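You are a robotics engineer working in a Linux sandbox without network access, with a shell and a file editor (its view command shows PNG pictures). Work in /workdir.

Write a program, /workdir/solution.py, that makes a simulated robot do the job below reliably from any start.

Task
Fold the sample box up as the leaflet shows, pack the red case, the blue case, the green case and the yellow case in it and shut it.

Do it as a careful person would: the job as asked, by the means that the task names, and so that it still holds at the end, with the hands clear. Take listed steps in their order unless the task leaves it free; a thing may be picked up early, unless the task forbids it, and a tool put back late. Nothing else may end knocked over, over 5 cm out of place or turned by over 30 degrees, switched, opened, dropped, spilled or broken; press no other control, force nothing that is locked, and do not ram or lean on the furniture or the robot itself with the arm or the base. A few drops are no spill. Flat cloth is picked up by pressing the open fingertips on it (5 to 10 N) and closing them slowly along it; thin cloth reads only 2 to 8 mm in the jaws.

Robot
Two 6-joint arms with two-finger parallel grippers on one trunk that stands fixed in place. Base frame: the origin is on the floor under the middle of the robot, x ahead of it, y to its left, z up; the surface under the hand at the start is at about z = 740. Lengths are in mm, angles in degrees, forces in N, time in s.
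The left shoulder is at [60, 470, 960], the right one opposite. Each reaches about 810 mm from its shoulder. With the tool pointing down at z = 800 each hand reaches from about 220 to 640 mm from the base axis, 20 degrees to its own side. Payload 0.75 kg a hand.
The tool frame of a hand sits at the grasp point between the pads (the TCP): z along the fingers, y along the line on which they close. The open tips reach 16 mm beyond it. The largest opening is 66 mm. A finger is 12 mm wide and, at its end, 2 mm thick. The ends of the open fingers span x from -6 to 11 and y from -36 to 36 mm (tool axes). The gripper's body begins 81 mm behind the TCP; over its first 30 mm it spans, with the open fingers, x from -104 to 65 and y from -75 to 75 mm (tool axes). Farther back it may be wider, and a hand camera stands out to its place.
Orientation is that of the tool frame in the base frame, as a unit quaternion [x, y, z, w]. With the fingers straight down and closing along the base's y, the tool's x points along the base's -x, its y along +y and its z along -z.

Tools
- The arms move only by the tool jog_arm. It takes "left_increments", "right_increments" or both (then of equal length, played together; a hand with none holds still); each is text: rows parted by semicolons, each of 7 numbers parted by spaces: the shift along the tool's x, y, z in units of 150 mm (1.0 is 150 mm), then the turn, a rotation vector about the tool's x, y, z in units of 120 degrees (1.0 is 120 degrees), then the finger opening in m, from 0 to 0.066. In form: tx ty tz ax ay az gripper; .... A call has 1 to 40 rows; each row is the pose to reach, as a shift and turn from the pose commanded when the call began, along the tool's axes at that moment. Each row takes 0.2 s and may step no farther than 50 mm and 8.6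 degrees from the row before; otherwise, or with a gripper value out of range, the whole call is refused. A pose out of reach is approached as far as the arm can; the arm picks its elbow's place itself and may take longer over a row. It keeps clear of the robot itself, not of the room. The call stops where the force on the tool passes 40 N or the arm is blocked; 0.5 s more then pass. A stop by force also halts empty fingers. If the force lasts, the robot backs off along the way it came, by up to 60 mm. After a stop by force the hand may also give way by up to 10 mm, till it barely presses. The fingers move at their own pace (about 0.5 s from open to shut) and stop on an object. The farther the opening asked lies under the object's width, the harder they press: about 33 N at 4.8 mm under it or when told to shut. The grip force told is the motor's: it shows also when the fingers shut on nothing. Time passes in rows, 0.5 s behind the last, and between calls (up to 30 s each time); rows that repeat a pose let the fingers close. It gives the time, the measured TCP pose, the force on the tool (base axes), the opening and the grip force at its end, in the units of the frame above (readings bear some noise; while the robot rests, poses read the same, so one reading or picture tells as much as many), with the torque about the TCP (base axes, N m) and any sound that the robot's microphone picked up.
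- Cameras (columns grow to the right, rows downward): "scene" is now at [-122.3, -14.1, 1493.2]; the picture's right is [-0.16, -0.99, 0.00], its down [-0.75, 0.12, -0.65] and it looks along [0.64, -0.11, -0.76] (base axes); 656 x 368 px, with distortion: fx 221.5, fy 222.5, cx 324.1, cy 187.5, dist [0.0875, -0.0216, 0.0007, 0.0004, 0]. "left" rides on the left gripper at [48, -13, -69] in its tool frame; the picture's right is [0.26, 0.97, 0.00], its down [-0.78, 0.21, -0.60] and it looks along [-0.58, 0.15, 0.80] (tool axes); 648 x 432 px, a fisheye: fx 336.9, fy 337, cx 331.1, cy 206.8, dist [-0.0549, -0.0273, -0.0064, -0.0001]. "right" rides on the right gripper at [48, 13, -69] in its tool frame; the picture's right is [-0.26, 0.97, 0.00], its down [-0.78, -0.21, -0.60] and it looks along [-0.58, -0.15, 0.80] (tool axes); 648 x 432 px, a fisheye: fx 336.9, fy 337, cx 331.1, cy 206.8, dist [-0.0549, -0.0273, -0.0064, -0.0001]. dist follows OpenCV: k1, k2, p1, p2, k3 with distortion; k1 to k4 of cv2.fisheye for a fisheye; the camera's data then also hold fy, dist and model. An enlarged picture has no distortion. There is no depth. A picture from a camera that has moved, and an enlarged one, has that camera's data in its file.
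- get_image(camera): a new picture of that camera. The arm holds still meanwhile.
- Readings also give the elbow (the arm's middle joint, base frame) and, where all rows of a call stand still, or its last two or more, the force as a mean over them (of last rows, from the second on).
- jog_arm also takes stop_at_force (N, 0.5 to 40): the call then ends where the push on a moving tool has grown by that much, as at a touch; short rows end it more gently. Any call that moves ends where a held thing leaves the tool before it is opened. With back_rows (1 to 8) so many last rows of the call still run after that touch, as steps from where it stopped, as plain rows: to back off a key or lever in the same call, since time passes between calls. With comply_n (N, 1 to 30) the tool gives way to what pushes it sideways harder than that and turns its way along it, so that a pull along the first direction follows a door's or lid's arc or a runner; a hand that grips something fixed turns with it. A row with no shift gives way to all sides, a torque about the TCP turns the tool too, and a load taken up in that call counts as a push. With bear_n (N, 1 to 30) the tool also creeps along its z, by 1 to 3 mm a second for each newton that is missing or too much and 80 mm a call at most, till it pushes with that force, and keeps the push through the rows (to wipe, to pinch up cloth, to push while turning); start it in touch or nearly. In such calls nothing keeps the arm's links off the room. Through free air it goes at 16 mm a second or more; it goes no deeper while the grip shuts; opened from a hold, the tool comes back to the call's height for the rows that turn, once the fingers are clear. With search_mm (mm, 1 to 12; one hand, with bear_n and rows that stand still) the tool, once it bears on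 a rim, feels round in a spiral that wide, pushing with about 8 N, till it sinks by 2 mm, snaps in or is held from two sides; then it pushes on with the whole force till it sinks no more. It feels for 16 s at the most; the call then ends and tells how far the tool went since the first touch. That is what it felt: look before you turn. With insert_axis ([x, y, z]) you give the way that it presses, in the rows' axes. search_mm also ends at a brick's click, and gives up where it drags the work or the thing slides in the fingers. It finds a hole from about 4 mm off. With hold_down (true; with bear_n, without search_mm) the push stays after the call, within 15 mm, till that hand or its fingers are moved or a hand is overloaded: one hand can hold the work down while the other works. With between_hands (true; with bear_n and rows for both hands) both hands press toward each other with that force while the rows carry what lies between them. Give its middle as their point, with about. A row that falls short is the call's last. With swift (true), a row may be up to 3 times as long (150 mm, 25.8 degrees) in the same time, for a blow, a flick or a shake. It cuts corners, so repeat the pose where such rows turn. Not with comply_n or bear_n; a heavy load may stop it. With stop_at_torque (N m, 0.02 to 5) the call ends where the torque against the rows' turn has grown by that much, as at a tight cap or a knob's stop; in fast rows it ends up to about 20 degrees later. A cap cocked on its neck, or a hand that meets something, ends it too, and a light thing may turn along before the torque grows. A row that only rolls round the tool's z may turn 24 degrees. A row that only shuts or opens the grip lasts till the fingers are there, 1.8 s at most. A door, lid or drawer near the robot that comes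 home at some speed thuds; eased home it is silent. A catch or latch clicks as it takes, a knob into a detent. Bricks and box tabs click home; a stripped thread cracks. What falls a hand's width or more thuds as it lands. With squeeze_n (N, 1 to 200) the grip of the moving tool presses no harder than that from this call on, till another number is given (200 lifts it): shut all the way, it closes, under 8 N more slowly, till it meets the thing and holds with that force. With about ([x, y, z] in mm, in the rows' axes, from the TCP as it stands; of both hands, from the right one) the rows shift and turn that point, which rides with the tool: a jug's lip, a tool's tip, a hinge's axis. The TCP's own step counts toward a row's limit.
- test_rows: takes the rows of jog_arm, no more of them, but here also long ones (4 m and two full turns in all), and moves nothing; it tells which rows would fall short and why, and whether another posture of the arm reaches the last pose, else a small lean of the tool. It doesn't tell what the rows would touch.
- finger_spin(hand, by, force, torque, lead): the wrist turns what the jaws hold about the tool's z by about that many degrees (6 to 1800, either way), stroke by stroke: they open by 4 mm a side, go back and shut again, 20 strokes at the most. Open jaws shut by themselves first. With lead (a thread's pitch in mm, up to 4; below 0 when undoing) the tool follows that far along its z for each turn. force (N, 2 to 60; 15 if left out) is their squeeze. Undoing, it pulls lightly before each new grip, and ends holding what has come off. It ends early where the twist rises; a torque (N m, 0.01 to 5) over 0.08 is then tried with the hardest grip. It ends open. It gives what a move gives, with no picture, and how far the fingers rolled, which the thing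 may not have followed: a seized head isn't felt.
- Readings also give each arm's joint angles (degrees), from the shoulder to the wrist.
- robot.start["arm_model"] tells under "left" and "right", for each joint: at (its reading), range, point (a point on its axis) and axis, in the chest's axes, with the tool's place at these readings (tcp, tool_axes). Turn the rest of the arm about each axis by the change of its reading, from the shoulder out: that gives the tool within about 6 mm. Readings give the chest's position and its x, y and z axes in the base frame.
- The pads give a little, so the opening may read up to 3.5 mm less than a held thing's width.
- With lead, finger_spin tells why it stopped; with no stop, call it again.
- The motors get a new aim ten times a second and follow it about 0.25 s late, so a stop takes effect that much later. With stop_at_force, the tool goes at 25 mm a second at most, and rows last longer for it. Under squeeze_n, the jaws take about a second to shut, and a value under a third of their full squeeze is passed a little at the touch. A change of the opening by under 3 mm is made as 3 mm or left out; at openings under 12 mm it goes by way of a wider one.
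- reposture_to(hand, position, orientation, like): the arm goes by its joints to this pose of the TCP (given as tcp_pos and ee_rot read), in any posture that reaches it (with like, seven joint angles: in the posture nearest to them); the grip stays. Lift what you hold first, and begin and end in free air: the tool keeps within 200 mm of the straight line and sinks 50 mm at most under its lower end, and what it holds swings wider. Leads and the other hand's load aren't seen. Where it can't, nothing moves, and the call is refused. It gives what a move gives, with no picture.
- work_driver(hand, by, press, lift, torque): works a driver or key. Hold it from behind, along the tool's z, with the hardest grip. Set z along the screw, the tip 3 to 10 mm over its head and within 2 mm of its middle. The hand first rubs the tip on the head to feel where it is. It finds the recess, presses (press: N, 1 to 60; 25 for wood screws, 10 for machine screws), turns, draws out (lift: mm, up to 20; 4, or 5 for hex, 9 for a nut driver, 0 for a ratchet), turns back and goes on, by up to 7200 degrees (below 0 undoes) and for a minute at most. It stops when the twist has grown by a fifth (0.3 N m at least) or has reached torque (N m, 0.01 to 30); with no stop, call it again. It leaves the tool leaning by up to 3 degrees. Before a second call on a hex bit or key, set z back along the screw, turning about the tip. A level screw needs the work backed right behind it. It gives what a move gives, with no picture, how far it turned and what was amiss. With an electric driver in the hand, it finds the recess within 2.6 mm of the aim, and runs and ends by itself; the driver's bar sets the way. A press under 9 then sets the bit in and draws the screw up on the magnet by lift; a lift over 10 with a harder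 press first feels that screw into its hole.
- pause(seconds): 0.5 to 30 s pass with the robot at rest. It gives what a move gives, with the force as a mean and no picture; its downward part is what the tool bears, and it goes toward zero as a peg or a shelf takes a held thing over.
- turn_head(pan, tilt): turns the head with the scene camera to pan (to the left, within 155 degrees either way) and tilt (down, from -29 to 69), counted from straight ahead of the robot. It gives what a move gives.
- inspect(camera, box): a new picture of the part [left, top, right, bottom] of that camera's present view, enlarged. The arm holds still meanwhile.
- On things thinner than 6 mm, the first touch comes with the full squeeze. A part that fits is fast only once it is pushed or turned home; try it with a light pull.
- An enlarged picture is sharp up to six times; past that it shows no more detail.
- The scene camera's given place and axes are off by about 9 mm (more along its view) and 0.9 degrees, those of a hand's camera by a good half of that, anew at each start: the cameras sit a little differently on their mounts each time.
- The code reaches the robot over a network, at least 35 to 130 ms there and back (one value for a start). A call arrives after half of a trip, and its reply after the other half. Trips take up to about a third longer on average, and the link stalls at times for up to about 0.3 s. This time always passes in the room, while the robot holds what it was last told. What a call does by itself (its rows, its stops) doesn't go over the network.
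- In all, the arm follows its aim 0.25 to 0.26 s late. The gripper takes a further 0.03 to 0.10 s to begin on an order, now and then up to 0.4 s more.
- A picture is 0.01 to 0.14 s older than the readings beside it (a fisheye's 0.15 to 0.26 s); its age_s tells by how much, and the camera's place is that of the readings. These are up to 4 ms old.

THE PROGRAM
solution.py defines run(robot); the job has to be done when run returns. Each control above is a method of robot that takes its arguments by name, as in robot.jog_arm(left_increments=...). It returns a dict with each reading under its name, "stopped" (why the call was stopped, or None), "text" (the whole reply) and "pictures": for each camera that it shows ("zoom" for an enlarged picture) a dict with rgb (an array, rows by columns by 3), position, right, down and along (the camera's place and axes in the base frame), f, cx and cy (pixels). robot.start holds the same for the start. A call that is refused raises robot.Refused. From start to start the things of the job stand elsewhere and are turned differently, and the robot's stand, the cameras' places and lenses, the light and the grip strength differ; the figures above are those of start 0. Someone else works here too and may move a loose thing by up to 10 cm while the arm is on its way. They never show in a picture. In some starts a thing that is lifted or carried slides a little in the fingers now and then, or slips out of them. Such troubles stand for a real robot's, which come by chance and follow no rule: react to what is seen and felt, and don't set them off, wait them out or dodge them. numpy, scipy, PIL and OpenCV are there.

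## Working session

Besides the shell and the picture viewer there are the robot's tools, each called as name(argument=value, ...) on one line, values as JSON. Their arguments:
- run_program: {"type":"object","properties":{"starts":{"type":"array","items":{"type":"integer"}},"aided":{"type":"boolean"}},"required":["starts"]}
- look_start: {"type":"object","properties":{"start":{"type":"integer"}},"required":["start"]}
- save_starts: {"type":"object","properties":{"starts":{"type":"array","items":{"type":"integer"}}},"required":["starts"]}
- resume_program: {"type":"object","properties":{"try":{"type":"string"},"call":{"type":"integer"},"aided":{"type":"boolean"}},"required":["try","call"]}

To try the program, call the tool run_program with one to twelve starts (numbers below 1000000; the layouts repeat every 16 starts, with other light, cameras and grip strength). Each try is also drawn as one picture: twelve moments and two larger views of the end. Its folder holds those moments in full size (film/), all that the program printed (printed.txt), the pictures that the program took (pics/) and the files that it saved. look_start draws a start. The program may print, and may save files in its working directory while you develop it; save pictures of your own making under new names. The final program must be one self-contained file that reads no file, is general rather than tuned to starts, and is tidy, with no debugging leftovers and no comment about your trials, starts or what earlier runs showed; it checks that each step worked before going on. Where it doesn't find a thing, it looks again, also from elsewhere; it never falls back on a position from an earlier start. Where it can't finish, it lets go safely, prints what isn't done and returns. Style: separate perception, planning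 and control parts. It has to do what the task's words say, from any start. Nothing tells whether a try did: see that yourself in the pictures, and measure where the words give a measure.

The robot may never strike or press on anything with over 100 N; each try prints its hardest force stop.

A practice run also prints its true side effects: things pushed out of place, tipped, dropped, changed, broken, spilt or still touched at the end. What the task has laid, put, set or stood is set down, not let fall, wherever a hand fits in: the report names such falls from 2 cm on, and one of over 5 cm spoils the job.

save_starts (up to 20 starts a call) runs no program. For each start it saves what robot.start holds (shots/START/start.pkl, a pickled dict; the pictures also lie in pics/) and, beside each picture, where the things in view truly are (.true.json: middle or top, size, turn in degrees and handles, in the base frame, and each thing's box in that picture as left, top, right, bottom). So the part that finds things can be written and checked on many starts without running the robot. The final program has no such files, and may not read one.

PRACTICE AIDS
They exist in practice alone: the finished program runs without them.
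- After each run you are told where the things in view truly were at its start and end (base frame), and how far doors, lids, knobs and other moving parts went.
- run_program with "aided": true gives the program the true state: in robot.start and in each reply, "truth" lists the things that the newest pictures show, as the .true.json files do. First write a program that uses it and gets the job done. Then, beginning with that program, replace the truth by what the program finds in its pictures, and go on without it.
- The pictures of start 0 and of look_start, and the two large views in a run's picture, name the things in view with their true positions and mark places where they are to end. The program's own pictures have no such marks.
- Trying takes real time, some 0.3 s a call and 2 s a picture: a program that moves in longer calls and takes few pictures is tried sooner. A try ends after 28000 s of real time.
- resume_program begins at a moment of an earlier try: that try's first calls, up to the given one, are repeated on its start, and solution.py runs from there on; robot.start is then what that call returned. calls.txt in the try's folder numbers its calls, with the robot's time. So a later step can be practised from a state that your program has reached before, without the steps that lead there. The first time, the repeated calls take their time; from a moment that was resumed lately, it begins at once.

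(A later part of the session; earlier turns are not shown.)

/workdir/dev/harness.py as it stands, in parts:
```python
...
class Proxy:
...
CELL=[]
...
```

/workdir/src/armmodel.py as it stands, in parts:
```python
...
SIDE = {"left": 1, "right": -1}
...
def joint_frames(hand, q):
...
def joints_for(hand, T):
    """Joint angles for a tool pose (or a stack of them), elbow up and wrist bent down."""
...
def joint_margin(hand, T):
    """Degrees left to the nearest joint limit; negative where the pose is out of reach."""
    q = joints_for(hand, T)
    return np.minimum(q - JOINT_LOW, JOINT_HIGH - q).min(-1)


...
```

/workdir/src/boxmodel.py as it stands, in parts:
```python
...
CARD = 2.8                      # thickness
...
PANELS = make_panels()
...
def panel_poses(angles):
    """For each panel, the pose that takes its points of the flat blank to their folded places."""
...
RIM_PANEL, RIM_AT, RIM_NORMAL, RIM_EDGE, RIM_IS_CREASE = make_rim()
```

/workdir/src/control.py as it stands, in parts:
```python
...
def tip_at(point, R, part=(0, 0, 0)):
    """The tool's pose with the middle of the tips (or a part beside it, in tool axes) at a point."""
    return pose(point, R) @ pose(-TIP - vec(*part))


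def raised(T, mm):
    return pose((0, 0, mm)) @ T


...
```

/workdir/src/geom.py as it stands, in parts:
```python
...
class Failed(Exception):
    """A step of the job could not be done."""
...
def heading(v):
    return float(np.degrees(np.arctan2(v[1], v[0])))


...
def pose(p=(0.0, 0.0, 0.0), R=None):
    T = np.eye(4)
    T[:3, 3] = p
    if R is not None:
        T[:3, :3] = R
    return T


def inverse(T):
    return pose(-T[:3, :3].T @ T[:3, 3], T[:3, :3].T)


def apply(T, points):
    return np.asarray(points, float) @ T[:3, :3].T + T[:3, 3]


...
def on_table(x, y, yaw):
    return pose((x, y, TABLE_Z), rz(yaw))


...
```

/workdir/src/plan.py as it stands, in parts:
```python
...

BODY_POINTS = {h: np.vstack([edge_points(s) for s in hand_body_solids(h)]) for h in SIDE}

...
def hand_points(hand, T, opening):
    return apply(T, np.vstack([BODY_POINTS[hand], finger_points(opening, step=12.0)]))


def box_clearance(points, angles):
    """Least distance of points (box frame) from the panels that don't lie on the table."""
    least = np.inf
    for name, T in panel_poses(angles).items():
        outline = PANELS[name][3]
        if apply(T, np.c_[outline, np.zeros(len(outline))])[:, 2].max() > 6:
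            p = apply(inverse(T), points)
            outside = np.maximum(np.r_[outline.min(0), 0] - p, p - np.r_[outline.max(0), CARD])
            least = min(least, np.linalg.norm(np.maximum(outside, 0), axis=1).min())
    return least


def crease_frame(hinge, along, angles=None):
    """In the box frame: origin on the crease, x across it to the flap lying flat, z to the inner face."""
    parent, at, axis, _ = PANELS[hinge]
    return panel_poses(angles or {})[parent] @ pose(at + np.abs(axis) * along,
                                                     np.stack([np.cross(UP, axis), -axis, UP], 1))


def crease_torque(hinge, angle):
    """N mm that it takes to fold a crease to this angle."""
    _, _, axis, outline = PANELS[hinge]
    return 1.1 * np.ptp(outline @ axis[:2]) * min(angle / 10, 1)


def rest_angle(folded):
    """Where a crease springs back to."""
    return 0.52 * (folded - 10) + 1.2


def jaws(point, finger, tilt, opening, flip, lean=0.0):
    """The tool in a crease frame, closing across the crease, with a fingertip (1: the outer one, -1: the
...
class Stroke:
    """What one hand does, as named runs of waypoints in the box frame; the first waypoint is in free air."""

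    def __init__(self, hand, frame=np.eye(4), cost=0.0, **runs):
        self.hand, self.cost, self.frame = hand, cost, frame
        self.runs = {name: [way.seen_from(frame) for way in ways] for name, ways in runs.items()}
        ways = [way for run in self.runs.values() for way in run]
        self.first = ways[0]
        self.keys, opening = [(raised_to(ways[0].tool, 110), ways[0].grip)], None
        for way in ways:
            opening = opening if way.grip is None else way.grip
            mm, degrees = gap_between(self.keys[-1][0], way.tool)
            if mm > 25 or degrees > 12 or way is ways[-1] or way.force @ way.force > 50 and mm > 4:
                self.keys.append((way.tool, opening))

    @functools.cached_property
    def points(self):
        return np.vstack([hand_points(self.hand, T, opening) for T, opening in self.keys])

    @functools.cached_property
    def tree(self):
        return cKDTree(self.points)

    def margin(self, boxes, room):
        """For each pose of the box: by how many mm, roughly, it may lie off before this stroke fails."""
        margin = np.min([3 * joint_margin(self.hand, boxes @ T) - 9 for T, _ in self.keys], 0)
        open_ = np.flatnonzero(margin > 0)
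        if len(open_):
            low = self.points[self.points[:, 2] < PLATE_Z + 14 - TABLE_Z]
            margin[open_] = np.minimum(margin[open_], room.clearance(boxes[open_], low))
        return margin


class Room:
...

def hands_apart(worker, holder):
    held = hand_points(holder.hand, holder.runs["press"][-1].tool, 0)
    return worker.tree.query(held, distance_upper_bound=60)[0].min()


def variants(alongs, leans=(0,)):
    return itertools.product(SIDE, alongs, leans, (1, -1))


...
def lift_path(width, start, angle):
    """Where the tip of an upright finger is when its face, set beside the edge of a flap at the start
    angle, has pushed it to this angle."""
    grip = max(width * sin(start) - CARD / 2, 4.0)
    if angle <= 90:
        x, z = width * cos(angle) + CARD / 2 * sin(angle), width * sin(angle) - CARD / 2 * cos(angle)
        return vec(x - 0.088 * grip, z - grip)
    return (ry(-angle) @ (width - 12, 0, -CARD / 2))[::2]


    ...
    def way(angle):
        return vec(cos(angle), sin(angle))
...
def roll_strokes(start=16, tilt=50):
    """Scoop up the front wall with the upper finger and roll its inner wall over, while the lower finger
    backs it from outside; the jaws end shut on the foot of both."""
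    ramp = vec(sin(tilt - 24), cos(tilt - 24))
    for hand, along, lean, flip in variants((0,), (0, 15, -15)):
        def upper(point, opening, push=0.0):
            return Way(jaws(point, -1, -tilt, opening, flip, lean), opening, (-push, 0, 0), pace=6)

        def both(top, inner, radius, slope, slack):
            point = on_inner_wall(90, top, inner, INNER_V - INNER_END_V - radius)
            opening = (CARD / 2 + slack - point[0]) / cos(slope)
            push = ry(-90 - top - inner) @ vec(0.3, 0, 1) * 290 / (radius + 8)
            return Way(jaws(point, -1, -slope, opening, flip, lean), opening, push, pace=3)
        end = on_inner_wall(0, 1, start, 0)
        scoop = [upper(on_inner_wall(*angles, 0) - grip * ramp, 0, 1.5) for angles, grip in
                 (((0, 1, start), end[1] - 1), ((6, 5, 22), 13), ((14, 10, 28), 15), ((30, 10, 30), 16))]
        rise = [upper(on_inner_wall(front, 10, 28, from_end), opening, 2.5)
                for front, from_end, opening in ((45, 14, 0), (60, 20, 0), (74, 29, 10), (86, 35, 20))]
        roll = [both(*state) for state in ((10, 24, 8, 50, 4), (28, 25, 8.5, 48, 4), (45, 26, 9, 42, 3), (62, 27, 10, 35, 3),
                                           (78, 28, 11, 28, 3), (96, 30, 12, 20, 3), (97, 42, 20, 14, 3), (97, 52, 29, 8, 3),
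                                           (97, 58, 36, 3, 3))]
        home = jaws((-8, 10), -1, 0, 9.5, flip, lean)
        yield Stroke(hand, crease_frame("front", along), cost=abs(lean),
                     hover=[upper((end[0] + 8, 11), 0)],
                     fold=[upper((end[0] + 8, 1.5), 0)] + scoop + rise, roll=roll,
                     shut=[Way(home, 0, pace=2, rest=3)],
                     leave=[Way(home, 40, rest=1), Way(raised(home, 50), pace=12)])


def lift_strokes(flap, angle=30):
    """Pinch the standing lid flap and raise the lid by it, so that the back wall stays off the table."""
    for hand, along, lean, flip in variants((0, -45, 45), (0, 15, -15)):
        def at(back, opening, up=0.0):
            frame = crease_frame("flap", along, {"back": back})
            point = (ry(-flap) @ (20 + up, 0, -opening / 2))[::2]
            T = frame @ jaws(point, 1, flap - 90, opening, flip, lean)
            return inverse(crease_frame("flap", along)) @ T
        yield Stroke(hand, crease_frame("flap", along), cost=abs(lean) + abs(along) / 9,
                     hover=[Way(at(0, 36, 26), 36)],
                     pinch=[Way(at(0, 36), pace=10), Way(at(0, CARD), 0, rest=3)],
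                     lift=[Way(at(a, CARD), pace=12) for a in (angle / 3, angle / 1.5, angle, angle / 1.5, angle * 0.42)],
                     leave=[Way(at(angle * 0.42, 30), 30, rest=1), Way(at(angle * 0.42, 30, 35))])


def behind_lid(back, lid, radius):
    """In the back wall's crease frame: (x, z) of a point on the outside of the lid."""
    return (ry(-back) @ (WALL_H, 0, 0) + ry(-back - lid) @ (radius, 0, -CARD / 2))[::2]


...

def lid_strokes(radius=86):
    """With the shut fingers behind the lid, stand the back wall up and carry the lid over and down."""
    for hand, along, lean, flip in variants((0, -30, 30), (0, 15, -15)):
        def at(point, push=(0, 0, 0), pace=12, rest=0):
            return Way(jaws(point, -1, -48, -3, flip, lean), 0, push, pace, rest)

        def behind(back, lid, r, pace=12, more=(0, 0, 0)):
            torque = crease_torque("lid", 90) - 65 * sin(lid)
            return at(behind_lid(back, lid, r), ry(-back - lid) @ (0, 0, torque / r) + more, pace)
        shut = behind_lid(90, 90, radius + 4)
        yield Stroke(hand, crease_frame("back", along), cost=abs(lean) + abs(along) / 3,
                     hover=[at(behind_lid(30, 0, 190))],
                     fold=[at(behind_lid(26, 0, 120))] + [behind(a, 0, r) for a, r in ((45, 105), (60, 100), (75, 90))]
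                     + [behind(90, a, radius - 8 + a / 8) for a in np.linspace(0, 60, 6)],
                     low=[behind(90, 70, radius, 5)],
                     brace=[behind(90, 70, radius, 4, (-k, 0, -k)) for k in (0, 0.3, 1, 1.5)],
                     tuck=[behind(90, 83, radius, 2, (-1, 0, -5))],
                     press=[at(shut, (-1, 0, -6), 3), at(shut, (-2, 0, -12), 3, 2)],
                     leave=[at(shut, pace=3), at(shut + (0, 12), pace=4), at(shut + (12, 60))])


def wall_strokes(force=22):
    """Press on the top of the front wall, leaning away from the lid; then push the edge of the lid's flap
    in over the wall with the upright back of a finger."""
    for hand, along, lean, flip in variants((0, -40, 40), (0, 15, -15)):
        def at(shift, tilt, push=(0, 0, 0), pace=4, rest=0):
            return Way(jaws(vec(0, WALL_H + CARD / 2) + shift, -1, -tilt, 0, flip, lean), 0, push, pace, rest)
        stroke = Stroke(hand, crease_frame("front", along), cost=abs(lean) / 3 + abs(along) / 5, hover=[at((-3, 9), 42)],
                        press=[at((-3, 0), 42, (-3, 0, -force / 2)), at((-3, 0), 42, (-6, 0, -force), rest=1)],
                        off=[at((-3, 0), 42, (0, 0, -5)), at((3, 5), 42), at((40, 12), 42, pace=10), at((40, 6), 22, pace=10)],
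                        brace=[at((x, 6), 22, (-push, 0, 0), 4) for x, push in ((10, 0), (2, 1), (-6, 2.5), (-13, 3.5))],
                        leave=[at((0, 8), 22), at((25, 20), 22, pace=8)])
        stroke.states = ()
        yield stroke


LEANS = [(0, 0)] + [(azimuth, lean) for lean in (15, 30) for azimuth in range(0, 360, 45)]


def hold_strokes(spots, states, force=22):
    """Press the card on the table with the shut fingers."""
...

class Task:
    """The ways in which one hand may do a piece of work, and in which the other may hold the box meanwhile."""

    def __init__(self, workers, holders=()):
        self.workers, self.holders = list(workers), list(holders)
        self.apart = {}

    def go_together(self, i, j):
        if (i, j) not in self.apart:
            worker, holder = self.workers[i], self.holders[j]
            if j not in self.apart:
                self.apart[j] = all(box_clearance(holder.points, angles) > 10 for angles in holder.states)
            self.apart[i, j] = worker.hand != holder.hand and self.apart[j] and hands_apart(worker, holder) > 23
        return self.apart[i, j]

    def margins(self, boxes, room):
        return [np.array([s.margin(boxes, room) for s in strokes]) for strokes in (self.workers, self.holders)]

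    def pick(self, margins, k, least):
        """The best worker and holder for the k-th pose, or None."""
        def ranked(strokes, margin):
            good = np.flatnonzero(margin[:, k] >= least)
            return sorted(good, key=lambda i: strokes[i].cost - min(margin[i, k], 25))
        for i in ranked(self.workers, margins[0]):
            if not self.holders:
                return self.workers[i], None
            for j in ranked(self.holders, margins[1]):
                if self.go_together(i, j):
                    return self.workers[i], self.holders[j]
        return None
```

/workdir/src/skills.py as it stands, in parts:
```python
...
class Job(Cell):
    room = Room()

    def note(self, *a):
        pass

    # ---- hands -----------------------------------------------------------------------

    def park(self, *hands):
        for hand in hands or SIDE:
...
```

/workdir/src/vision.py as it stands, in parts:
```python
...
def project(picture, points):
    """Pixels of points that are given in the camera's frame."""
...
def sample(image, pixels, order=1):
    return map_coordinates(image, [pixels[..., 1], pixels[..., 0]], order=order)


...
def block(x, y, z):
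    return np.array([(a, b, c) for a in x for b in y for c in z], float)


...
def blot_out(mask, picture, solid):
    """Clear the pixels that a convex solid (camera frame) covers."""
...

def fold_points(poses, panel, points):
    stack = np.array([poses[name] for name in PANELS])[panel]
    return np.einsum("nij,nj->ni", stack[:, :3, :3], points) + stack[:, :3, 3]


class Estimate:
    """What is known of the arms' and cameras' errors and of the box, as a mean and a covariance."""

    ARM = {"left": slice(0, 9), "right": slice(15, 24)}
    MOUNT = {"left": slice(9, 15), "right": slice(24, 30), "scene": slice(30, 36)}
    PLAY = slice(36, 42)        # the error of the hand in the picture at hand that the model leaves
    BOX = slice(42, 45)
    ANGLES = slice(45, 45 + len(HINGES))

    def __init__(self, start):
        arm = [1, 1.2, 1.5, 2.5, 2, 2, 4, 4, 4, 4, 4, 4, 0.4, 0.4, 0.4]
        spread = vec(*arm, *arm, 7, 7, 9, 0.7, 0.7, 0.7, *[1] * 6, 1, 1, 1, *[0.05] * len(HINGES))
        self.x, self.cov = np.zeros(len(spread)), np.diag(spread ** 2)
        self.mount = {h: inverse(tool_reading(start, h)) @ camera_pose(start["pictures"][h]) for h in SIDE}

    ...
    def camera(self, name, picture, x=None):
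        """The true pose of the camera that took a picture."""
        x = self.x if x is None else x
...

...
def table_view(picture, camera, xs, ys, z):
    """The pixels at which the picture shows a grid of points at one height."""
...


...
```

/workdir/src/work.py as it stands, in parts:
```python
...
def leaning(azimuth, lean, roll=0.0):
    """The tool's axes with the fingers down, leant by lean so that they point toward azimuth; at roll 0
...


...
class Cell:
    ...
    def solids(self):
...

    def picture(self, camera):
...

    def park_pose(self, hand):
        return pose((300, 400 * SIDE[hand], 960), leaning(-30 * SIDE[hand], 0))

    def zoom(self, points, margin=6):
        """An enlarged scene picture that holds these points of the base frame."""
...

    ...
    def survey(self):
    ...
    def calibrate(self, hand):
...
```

```bash
cd /workdir; cp -r src src_old; python - <<'EOF'
import re
p='/workdir/src/boxmodel.py'; s=open(p).read()
s+='''

def fold_points(poses, panel, points):
    stack = np.array([poses[name] for name in PANELS])[panel]
    return np.einsum("nij,nj->ni", stack[:, :3, :3], points) + stack[:, :3, 3]


def rim_points(angles):
    """Points on the edges of all panels, in the box frame."""
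    return fold_points(panel_poses(angles), RIM_PANEL, np.c_[RIM_AT, np.full(len(RIM_AT), CARD / 2)])


def distance_to_block(points, low, high):
    return np.linalg.norm(np.maximum(np.maximum(low - points, points - high), 0), axis=-1)


CASE_WIDTH, CASE_HEIGHT = 41.0, 18.0
CASE_SPOTS = {"red": (38, -25), "blue": (-38, -25), "green": (38, 28), "yellow": (-38, 28)}
'''
open(p,'w').write(s)
p='/workdir/src/vision.py'; s=open(p).read()
s=s.replace('''def fold_points(poses, panel, points):
    stack = np.array([poses[name] for name in PANELS])[panel]
    return np.einsum("nij,nj->ni", stack[:, :3, :3], points) + stack[:, :3, 3]


''','')
s+='''

CARD_COLOUR = vec(200, 166, 120)
CASE_HUES = {"red": (-16, 14, 0.42), "blue": (200, 240, 0.3), "green": (105, 165, 0.28), "yellow": (41, 68, 0.47)}
MAP_CELL = 4.0
MAP_X, MAP_Y = np.arange(160, 900, MAP_CELL), np.arange(-660, 660, MAP_CELL)


def colour_gains(picture, camera, box):
    """The factors for a camera's channels that give the flat blank its standard colour."""
    points = [(u, v, CARD) for u in range(-80, 81, 8) for v in range(-60, 250, 8)]
    pixels = project(picture, apply(inverse(camera) @ box, points))
    rgb = np.stack([sample(picture["rgb"][..., k], pixels, 0) for k in range(3)], 1).astype(float)
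    rgb = rgb[(rgb[:, 0] - rgb[:, 2] > 0.2 * rgb[:, 0]) & (rgb[:, 0] > 0.7 * np.percentile(rgb[:, 0], 90))]
    return CARD_COLOUR / np.median(rgb, 0)


def colour_mask(rgb, colour):
    hue, saturation, value = cv2.split(cv2.cvtColor(cv2.GaussianBlur(rgb.astype("f4"), (0, 0), 0.8), cv2.COLOR_RGB2HSV))
    low, high, least = CASE_HUES[colour]
    return ((hue - low) % 360 < high - low) & (saturation > least) & (value > 65)


def find_case(picture, camera, gains, colour, clear, near=None):
    """The pose of a case (its origin under its middle) that best explains a patch of its colour, or None."""
    mask = (colour_mask(picture["rgb"] * gains, colour) & (clear > 0)).astype("f4")
    xs, ys = (MAP_X, MAP_Y) if near is None else (np.arange(-140, 140, 2.0) + at for at in near[:2])
    cell = xs[1] - xs[0]
    pixels = table_view(picture, camera, xs, ys, TABLE_Z + CASE_HEIGHT - 2)
    top = cv2.remap(mask, pixels, None, cv2.INTER_LINEAR)
    inner, outer = (cv2.boxFilter(top, -1, (int(mm / cell) | 1,) * 2) * mm ** 2 for mm in (50, 100))
    scores = (inner - 2 * (outer - inner)) / CASE_WIDTH ** 2
    i, j = np.unravel_index(scores.argmax(), scores.shape)
    if scores[i, j] < 0.2:
        return None
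    xs, ys = (np.arange(-44, 44, 0.5) + at for at in (xs[i], ys[j]))
    top = cv2.remap(mask, table_view(picture, camera, xs, ys, TABLE_Z + CASE_HEIGHT), None, cv2.INTER_LINEAR)
    count, labels, stats, _ = cv2.connectedComponentsWithStats((top > 0.5).astype(np.uint8))
    patches = [k for k in range(1, count) if stats[k, 4] > 0.15 * stats[1:, 4].max()]
    rows, columns = np.nonzero(np.isin(labels, patches))
    hull = cv2.convexHull(np.c_[xs[rows], ys[columns]].astype("f4"))[:, 0]
    skirt = COLOURED_DEPTH * (camera[:2, 3] - hull.mean(0)) / (camera[2, 3] - TABLE_Z - CASE_HEIGHT)
    best = None
    for yaw in np.arange(0, 90, 1.0):
        axes = rz(yaw)[:2, :2]
        low, high = (hull @ axes).min(0) - np.minimum(skirt @ axes, 0), (hull @ axes).max(0) - np.maximum(skirt @ axes, 0)
        if best is None or np.sum(high - low) < best[0].sum():
            best = (high - low, axes @ (low + high) / 2, yaw)
    size, middle, yaw = best
    return on_table(*middle, yaw), size


COLOURED_DEPTH = 9.0


def find_obstacles(picture, camera, gains, clear, known):
    """For each cell of the map, the distance to the nearest thing that stands on the table, apart from
    the known ones, which are given as convex solids."""
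    clear = clear.copy()
    for solid in known:
        blot_out(clear, picture, apply(inverse(camera), solid))
    clear = cv2.erode(clear, np.ones((7, 7), np.uint8))
    bright = ((picture["rgb"] * gains).max(2) > 105) & (clear > 0)
    pixels = table_view(picture, camera, MAP_X, MAP_Y, TABLE_Z)
    things = cv2.remap(bright.astype(np.uint8), pixels, None, cv2.INTER_NEAREST)
    things = cv2.morphologyEx(things, cv2.MORPH_OPEN, np.ones((3, 3), np.uint8))
    things = cv2.morphologyEx(things, cv2.MORPH_CLOSE, np.ones((9, 9), np.uint8))
    return MAP_CELL * (cv2.distanceTransform(1 - things, cv2.DIST_L2, 5) - cv2.distanceTransform(things, cv2.DIST_L2, 5))
'''
open(p,'w').write(s)
EOF
cat > solution.py <<'EOF'
import sys; sys.path.insert(0,'/workdir/dev')
from harness import *
@guarded
def run(robot):
    c=Job(Proxy(robot)); CELL.append(c)
    c.park_pose=None; del c.park_pose
    c.survey()
    for h in SIDE: c.calibrate(h)
    z=c.zoom(block((180,800),(-560,560),(740,)))
    out=dict(table=z,overview=c.overview,cases={})
    for n,t in c.robot.truth.items():
        if n.endswith(' case') and not n.startswith('goal'): out['cases'][n[:-5]]=(t,c.zoom(vec(*t['centre'])+block((-50,50),(-50,50),(0,))))
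    out['truth']=c.robot.truth
    pickle.dump(out,open('views.pkl','wb'))
    print(c.estimate.x[c.estimate.BOX],c.robot.truth['sample box'])
EOF
sed -i 's/return pose((300, 400 \* SIDE\[hand\], 960), leaning(-30 \* SIDE\[hand\], 0))/return pose((300, 430 * SIDE[hand], 990), leaning(-30 * SIDE[hand], 0))/' src/work.py; grep -n "def park_pose" -A1 src/work.py; ls runs | head -12; for r in runs/00[3-8]*; do echo $r $(ls $r | tr '\n' ' '); done | cut -c1-150 | head -20
```

```text
34:    def park_pose(self, hand):
35-        return pose((300, 430 * SIDE[hand], 990), leaning(-30 * SIDE[hand], 0))
002_start7
003_start7
004_start10
004_start26
005_start7
006_start10
007_start10
007_start11
007_start4
008_start10
009_start10
010_start10
runs/003_start7 calls.txt film film.png pics printed.txt solution.py
runs/004_start10 calls.txt film film.png log.pkl pics printed.txt solution.py
runs/004_start26 calls.txt film film.png log.pkl pics printed.txt solution.py
runs/005_start7 calls.txt film film.png log.pkl pics printed.txt solution.py
runs/006_start10 calls.txt film film.png log.pkl out.txt pics printed.txt solution.py
runs/007_start10 calls.txt film film.png log.pkl pics printed.txt solution.py
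runs/007_start11 calls.txt film film.png log.pkl pics printed.txt solution.py
runs/007_start4 calls.txt film film.png log.pkl pics printed.txt solution.py
runs/008_start10 calls.txt cp_cal.pkl film film.png out.txt pics printed.txt solution.py
```

```bash
cd /workdir; python - <<'EOF'
p='/workdir/src/plan.py'; s=open(p).read()
def cut(s,a,b,new):
    i=s.index(a); j=s.index(b,i) if b else len(s)
    return s[:i]+new+s[j:]

s=cut(s,'def box_clearance','def crease_frame','''def arm_points(hand, T, opening):
    """The hand and, as points on its axis, the forearm."""
    frames = joint_frames(hand, joints_for(hand, T))
    return hand_points(hand, T, opening), np.linspace(frames[2][:3, 3], frames[4][:3, 3], 14)


def arms_apart(one, other):
    """Least distance between two arms, as given by arm_points."""
    return min(cKDTree(a).query(b, distance_upper_bound=200)[0].min() - FOREARM_RADIUS * (i + j)
               for i, a in enumerate(one) for j, b in enumerate(other))


def box_clearance(points, angles):
    """Least distance of points (box frame) from the panels that don't lie on the table."""
    least = np.inf
    for name, T in panel_poses(angles).items():
        outline = PANELS[name][3]
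        if apply(T, np.c_[outline, np.zeros(len(outline))])[:, 2].max() > 6:
            distances = distance_to_block(apply(inverse(T), points), np.r_[outline.min(0), 0], np.r_[outline.max(0), CARD])
            least = min(least, distances.min())
    return least


def case_clearance(points, case):
    half = CASE_WIDTH / 2
    return distance_to_block(apply(inverse(case), points), vec(-half, -half, 0), vec(half, half, CASE_HEIGHT)).min(initial=np.inf)


def outline_of(points, step=12.0):
    """Points round the convex hull of points as seen from above."""
    if not len(points):
        return np.zeros((0, 2))
    hull = cv2.convexHull(points[:, :2].astype("f4"))[:, 0].astype(float)
    return np.vstack([np.linspace(a, b, int(np.linalg.norm(b - a) / step) + 1, endpoint=False)
                      for a, b in zip(hull, np.roll(hull, -1, 0))])


class Shadow:
    """What a set of points (z from the table) covers from above, in the layers that obstacles take up."""

    def __init__(self, points, thin=outline_of):
        z = points[:, 2]
        self.low = thin(points[z < CASE_HEIGHT + 7])
        self.plate = thin(points[(z > 22) & (z < PLATE_Z + 12 - TABLE_Z)])
        self.foot, self.high = thin(points[z < 60]), thin(points[(z >= 60) & (z < 240)])


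class Room:
    """The fixed things on the table, and the cases that lie on it."""

    def __init__(self, distances):
        self.distances = distances
        self.cases = {}

    @staticmethod
    def placed(frames, xy):
        return np.einsum("nij,mj->nmi", frames[:, :2, :2], xy) + frames[:, None, :2, 3]

    def free(self, xy):
        cells = np.rint((xy - (MAP_X[0], MAP_Y[0])) / MAP_CELL).astype(int)
        cells = np.clip(cells, 0, np.array(self.distances.shape) - 1)
        return self.distances[cells[..., 0], cells[..., 1]]

    def clearance(self, frames, shadow):
        """For each frame that the shadow may be given in: its distance from the fixed things.
        The leaflet leans away from the box, which leaves more room higher up."""
        return np.min([(self.placed(frames, shadow.plate)[..., 0] - PLATE_X - 6).min(1, initial=999),
                       self.free(self.placed(frames, shadow.foot)).min(1, initial=999) - 4,
                       self.free(self.placed(frames, shadow.high)).min(1, initial=999) + 10], 0)

    def in_the_way(self, frames, shadow, gap):
        """For each frame and each case: whether the shadow comes within the gap of it."""
        low, half = self.placed(frames, shadow.low), vec(CASE_WIDTH, CASE_WIDTH) / 2
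        near = [distance_to_block((low - case[:2, 3]) @ case[:2, :2], -half, half).min(1, initial=999) < gap
                for case in self.cases.values()]
        return np.array(near, bool).reshape(len(self.cases), len(frames)).T


''')
s=s.replace('BODY_POINTS = {h','FOREARM_RADIUS = 45.0\nBODY_POINTS = {h')

s=cut(s,'    def margin(self, boxes, room)','def hands_apart','''    @functools.cached_property
    def shadow(self):
        return Shadow(self.points)

    def margin(self, boxes, room):
        """For each pose of the box: by how many mm, roughly, it may lie off before this stroke fails."""
        margin = np.min([3 * joint_margin(self.hand, boxes @ T) - 9 for T, _ in self.keys], 0)
        reached = np.flatnonzero(margin > 0)
        if len(reached):
            margin[reached] = np.minimum(margin[reached], room.clearance(boxes[reached], self.shadow))
        return margin


''')
s=s.replace('''    def __init__(self, hand, frame=np.eye(4), cost=0.0, **runs):
        self.hand, self.cost, self.frame = hand, cost, frame''','''    def __init__(self, hand, frame=np.eye(4), cost=0.0, **runs):
        self.hand, self.cost, self.frame = hand, cost, frame''')
s=s.replace('''def rest_angle(folded):
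    """Where a crease springs back to."""
    return 0.52 * (folded - 10) + 1.2


''','')
s=s.replace("grip = max(width * sin(start) - CARD / 2, 4.0)","grip = np.clip(width * sin(start) - CARD / 2, 4.0, 14.0)")

s=cut(s,'        home = jaws((-8, 10)','def lift_strokes','''        def astride(x, z, slope, opening, squeeze=0.0, **how):
            return Way(jaws((x, z), -1, slope, opening, flip, lean), opening - squeeze, **how)
        swing = [astride(x, 9 + 0.12 * (x + 23.5), slope, 3.5 - x, squeeze, pace=1.5)
                 for x, slope, squeeze in ((-23.5, 7, 0), (-18, 7, 6), (-13, 7, 6), (-8, 4, 6))]
        yield Stroke(hand, crease_frame("front", along), cost=abs(lean),
                     hover=[upper((end[0] + 8, 11), 0)],
                     fold=[upper((end[0] + 8, 1.5), 0)] + scoop + rise, roll=roll, swing=swing,
                     loosen=[astride(-17, 12, 0, 26, pace=3, rest=2)],
                     pinch=[astride(-17, 12, 0, 26, 26, rest=8)],
                     click=[astride(-17, 12, 0, 26, 26, force=(0, 0, -force), rest=3) for force in (10, 20, 30)],
                     leave=[astride(-17, 12, 0, 26, 26, rest=1), astride(-17, 12, 0, 26, rest=2), astride(-17, 62, 0, 26, pace=12)])


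def ridge_strokes():
    """Press the top of the rolled wall down, with the edges of both fingertips across it."""
    for hand, along, lean, flip in variants((0, -30, 30), (0, 10, -10)):
        R = rx(lean) @ rz(90 * flip) @ HAND_DOWN
        T = tip_at((along, -WALL_V + 4.5, WALL_H + CARD), R)
        yield Stroke(hand, cost=abs(lean) + abs(along) / 3, hover=[Way(raised(T, 14), 20)],
                     press=[Way(T, force=(0, 0, -force), pace=4, rest=3) for force in (10, 22, 31)],
                     leave=[Way(T, pace=4), Way(raised(T, 25))])


''')

s=cut(s,'def lid_strokes','class Task','''def lid_strokes(radius=86):
    """With the shut fingers behind the lid, stand the back wall up and carry the lid over and down."""
    for hand, along, lean, flip in variants((0, -30, 30), (0, 15, -15)):
        def at(point, push=(0, 0, 0), pace=12, rest=0):
            return Way(jaws(point, -1, -48, -3, flip, lean), 0, push, pace, rest)

        def behind(back, lid, r, pace=12):
            torque = crease_torque("lid", 90) - 65 * sin(lid)
            return at(behind_lid(back, lid, r), ry(-back - lid) @ (0, 0, torque / r), pace)
        shut = behind_lid(90, 90, radius - 6)
        yield Stroke(hand, crease_frame("back", along), cost=abs(lean) + abs(along) / 3,
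                     hover=[at(behind_lid(30, 0, 190))],
                     fold=[at(behind_lid(26, 0, 120))] + [behind(a, 0, r) for a, r in ((45, 105), (60, 100), (75, 90))]
                     + [behind(90, a, radius - 8 + a / 8) for a in np.linspace(0, 58, 6)],
                     low=[behind(90, 67, radius, 5)],
                     press=[at(shut, (-1, 0, -6), 3), at(shut, (-2, 0, -12), 3, 2)],
                     leave=[at(shut, pace=3), at(shut + (0, 12), pace=4), at(shut + (12, 60))])


def wall_strokes(force=22):
    """Press on the top of the front wall, leaning away from the lid; then push the edge of the lid's flap
    in over the wall with the upright back of a finger."""
    for hand, along, lean, flip in variants((0, -40, 40), (0, 15, -15)):
        def at(shift, tilt, push=(0, 0, 0), pace=4, rest=0):
            return Way(jaws(vec(0, WALL_H + CARD / 2) + shift, -1, -tilt, 0, flip, lean), 0, push, pace, rest)
        yield Stroke(hand, crease_frame("front", along), cost=abs(lean) / 3 + abs(along) / 5, hover=[at((-5, 9), 42)],
                     press=[at((-5, 0), 42, (-3, 0, -force / 2)), at((-5, 0), 42, (-6, 0, -force), rest=1)],
                     off=[at((-5, 0), 42, (0, 0, -5)), at((3, 5), 42), at((40, 12), 42, pace=10), at((40, 6), 22, pace=10)],
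                     brace=[at((x, 6), 22, (-push, 0, 0), 4) for x, push in ((10, 0), (2, 1), (-6, 2.5), (-13, 3.5))],
                     leave=[at((0, 8), 22), at((25, 20), 22, pace=8)])


LEANS = [(0, 0)] + [(azimuth, lean) for lean in (15, 30) for azimuth in range(0, 360, 45)]


def hold_strokes(spots, force=22):
    """Press the card on the table with the shut fingers."""
    for hand, spot, (azimuth, lean), roll in itertools.product(SIDE, spots, LEANS, (0, 90, 180, 270)):
        R = leaning(azimuth, lean, roll)
        T = tip_at((*spot, CARD + TIP_HALF_WIDTH * abs(R[2, 0])), R)
        yield Stroke(hand, cost=lean / 3 + 3 * spots.index(spot), hover=[Way(raised(T, 9), 0)],
                     press=[Way(T, force=(0, 0, -force), pace=4, rest=1)], leave=[Way(raised(T, 15), pace=5)])


def slide_strokes(force=13):
    """Press on the card with both tips of the open fingers, to slide and turn it."""
    spots = (0, 100, 190, 150)
    for hand, spot, azimuth, lean in itertools.product(SIDE, spots, range(0, 360, 45), (0, 20, -20, 35, -35)):
        R = leaning(azimuth, lean)
        T = tip_at((0, spot, CARD + TIP_HALF_WIDTH * abs(R[2, 0])), R)
        yield Stroke(hand, cost=abs(lean) / 3 + spots.index(spot), hover=[Way(raised(T, 9), 50)],
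                     press=[Way(T, force=(0, 0, -force), pace=4, rest=1)])


def clamp_strokes(force=22):
    """Pinch a side at its foot so that it stands upright, and press the box on the table."""
    for side in ("side+", "side-"):
        for hand, (along, away), flip in itertools.product(SIDE, ((45, 0), (34, 15), (18, 28)), (1, -1)):
            lean = -away if "+" in side else away

            def at(x, z, opening):
                return jaws((x, z), -1, 3, opening, flip, lean)
            yield Stroke(hand, crease_frame(side, along), cost=abs(lean) / 3,
                         hover=[Way(at(-8, 52, 36), 36)],
                         reach=[Way(at(-8, 4, 36), pace=10)],
                         pinch=[Way(at(-CARD / 2, 4, CARD), 0, pace=4, rest=4)],
                         press=[Way(at(-CARD / 2, CARD / 2, CARD), force=(0, 0, -force), pace=4, rest=1)],
                         leave=[Way(at(-CARD / 2, 5, CARD), pace=4), Way(at(-8, 6, 20), 20, rest=1),
                                Way(at(-8, 52, 20), pace=12)])


CASE_LEANS = (0, 10, -10, 20, -20, 35, -35, 50, -50)


def case_grip(lean):
    """The tool in a case's frame, closing along its x."""
    return tip_at((0, 0, 5 + TIP_HALF_WIDTH * abs(sin(lean))), leaning(90, lean))


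def packed_pose(colour):
    return pose((*CASE_SPOTS[colour], CARD))


def put_strokes(colour, hand):
    for lean, yaw in itertools.product(CASE_LEANS[:5], (0, 180)):
        T = packed_pose(colour) @ pose(R=rz(yaw)) @ case_grip(lean)
        yield Stroke(hand, cost=abs(lean), put=[Way(T, 52)])


''')

s=cut(s,'class Task',None,'''class Task:
    """The ways in which one hand may do a piece of work, and in which the other may hold the box meanwhile.
    clear(stroke) tells whether a holder keeps off the box."""

    def __init__(self, workers, holders=(), clear=lambda stroke: True):
        self.workers, self.holders = list(workers), list(holders)
        self.clear = functools.cache(clear)
        self.apart = functools.cache(hands_apart)

    def margins(self, strokes, boxes, room):
        return np.array([stroke.margin(boxes, room) for stroke in strokes])

    def go_together(self, worker, holder, box):
        if worker.hand == holder.hand or not self.clear(holder) or self.apart(worker, holder) < 23:
            return False
        held = arm_points(holder.hand, box @ holder.runs["press"][-1].tool, 0)
        return all(arms_apart(held, arm_points(worker.hand, box @ T, opening)) > 22 for T, opening in worker.keys)

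    def choices(self, boxes, room, least):
        """For each of the box's poses in turn: the best worker and holder, or None."""
        def ranked(strokes, margin):
            good = np.flatnonzero(margin >= least)
            return [strokes[i] for i in sorted(good, key=lambda i: strokes[i].cost - min(margin[i], 25))]
        working = self.margins(self.workers, boxes, room)
        holding = self.margins(self.holders, boxes, room)
        for k, box in enumerate(boxes):
            holders = ranked(self.holders, holding[:, k]) if self.holders else [None]
            yield next(((worker, holder) for worker in ranked(self.workers, working[:, k]) for holder in holders
                        if holder is None or self.go_together(worker, holder, box)), None)


def blank_shadow(angles):
    return Shadow(rim_points(angles)[::2], lambda points: points[:, :2])


def slide_between(start, boxes, f):
    """The poses that a fraction f of straight slides from one pose of the box leads to."""
    a = vec(*start[:2, 3], heading(start[:, 0]))
    return np.array([on_table(*(a + f * (vec(*box[:2, 3], heading(box[:, 0])) - a))) for box in boxes])


def find_place(task, later, box, angles, room, first_yaw):
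    """Where to slide the box to for a task, and for as many of the later ones as may be.
    Returns the pose and the cases that are in the way."""
    yaw = heading(box[:, 0])
    yaws = {yaw} | {y for y in first_yaw + np.arange(-24, 25, 8.0) if abs(y) < max(abs(yaw), 10) and abs(y - yaw) > 4}
    places = np.array(list(itertools.product(np.arange(280, 490, 12.5), np.arange(-215, 130, 15.0), yaws)))
    boxes = np.array([on_table(*place) for place in places])
    blank = blank_shadow(angles)
    keep = (room.clearance(boxes, blank) > 8) & (task.margins(task.workers, boxes, room).max(0) >= 8)
    places, boxes = places[keep], boxes[keep]
    if not len(boxes):
        raise Failed("there is no place where the hands reach the box")
    blocked = room.in_the_way(boxes, blank, 24)
    passable = np.ones(len(boxes), bool)
    for f in np.linspace(0, 1, 8)[1:-1]:
        between = slide_between(box, boxes, f)
        passable &= room.clearance(between, blank) > min(room.clearance(box[None], blank)[0] - 2, 4)
        blocked |= room.in_the_way(between, blank, 8)
    cost = (0.5 * np.linalg.norm(places[:, :2] - box[:2, 3], axis=1) + 2 * np.abs(places[:, 2]) + 70 * blocked.sum(1)
            + 4 * np.maximum(22 - task.margins(task.workers, boxes, room).max(0), 0))
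    for rank, other in enumerate(later):
        cost += 50 / (1 + rank / 3) * (other.margins(other.workers, boxes, room).max(0) < 14)
    order = [k for k in np.argsort(cost) if passable[k]]
    for least in (14, 8):
        for first in range(0, len(order), 120):
            batch = order[first:first + 120]
            for k, chosen in zip(batch, task.choices(boxes[batch], room, least)):
                if chosen:
                    return boxes[k], [colour for colour, hit in zip(room.cases, blocked[k]) if hit]
    raise Failed("there is no place where the hands reach the box")
''')
open(p,'w').write(s)
EOF
cat > solution.py <<'EOF'
import sys; sys.path.insert(0,'/workdir/dev')
from harness import *
@guarded
def run(robot):
    c=Cell(Proxy(robot)); CELL.append(c)
    c.survey()
    for h in SIDE: c.calibrate(h)
    z=c.zoom(block((180,800),(-560,560),(740,)))
    out=dict(table=z,overview=c.overview,cases={})
    for n,t in list(c.robot.truth.items()):
        if n.endswith(' case') and not n.startswith('goal'): out['cases'][n[:-5]]=(t,c.zoom(vec(*t['centre'])+block((-50,50),(-50,50),(0,))))
    out['truth']=c.robot.truth
    pickle.dump(out,open('views.pkl','wb'))
    print(c.estimate.x[c.estimate.BOX],c.robot.truth['sample box'])
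EOF
sed -i 's/^    room = Room()$//' src/skills.py; cd src && python -c "import skills"
```

```text
(no output)
```

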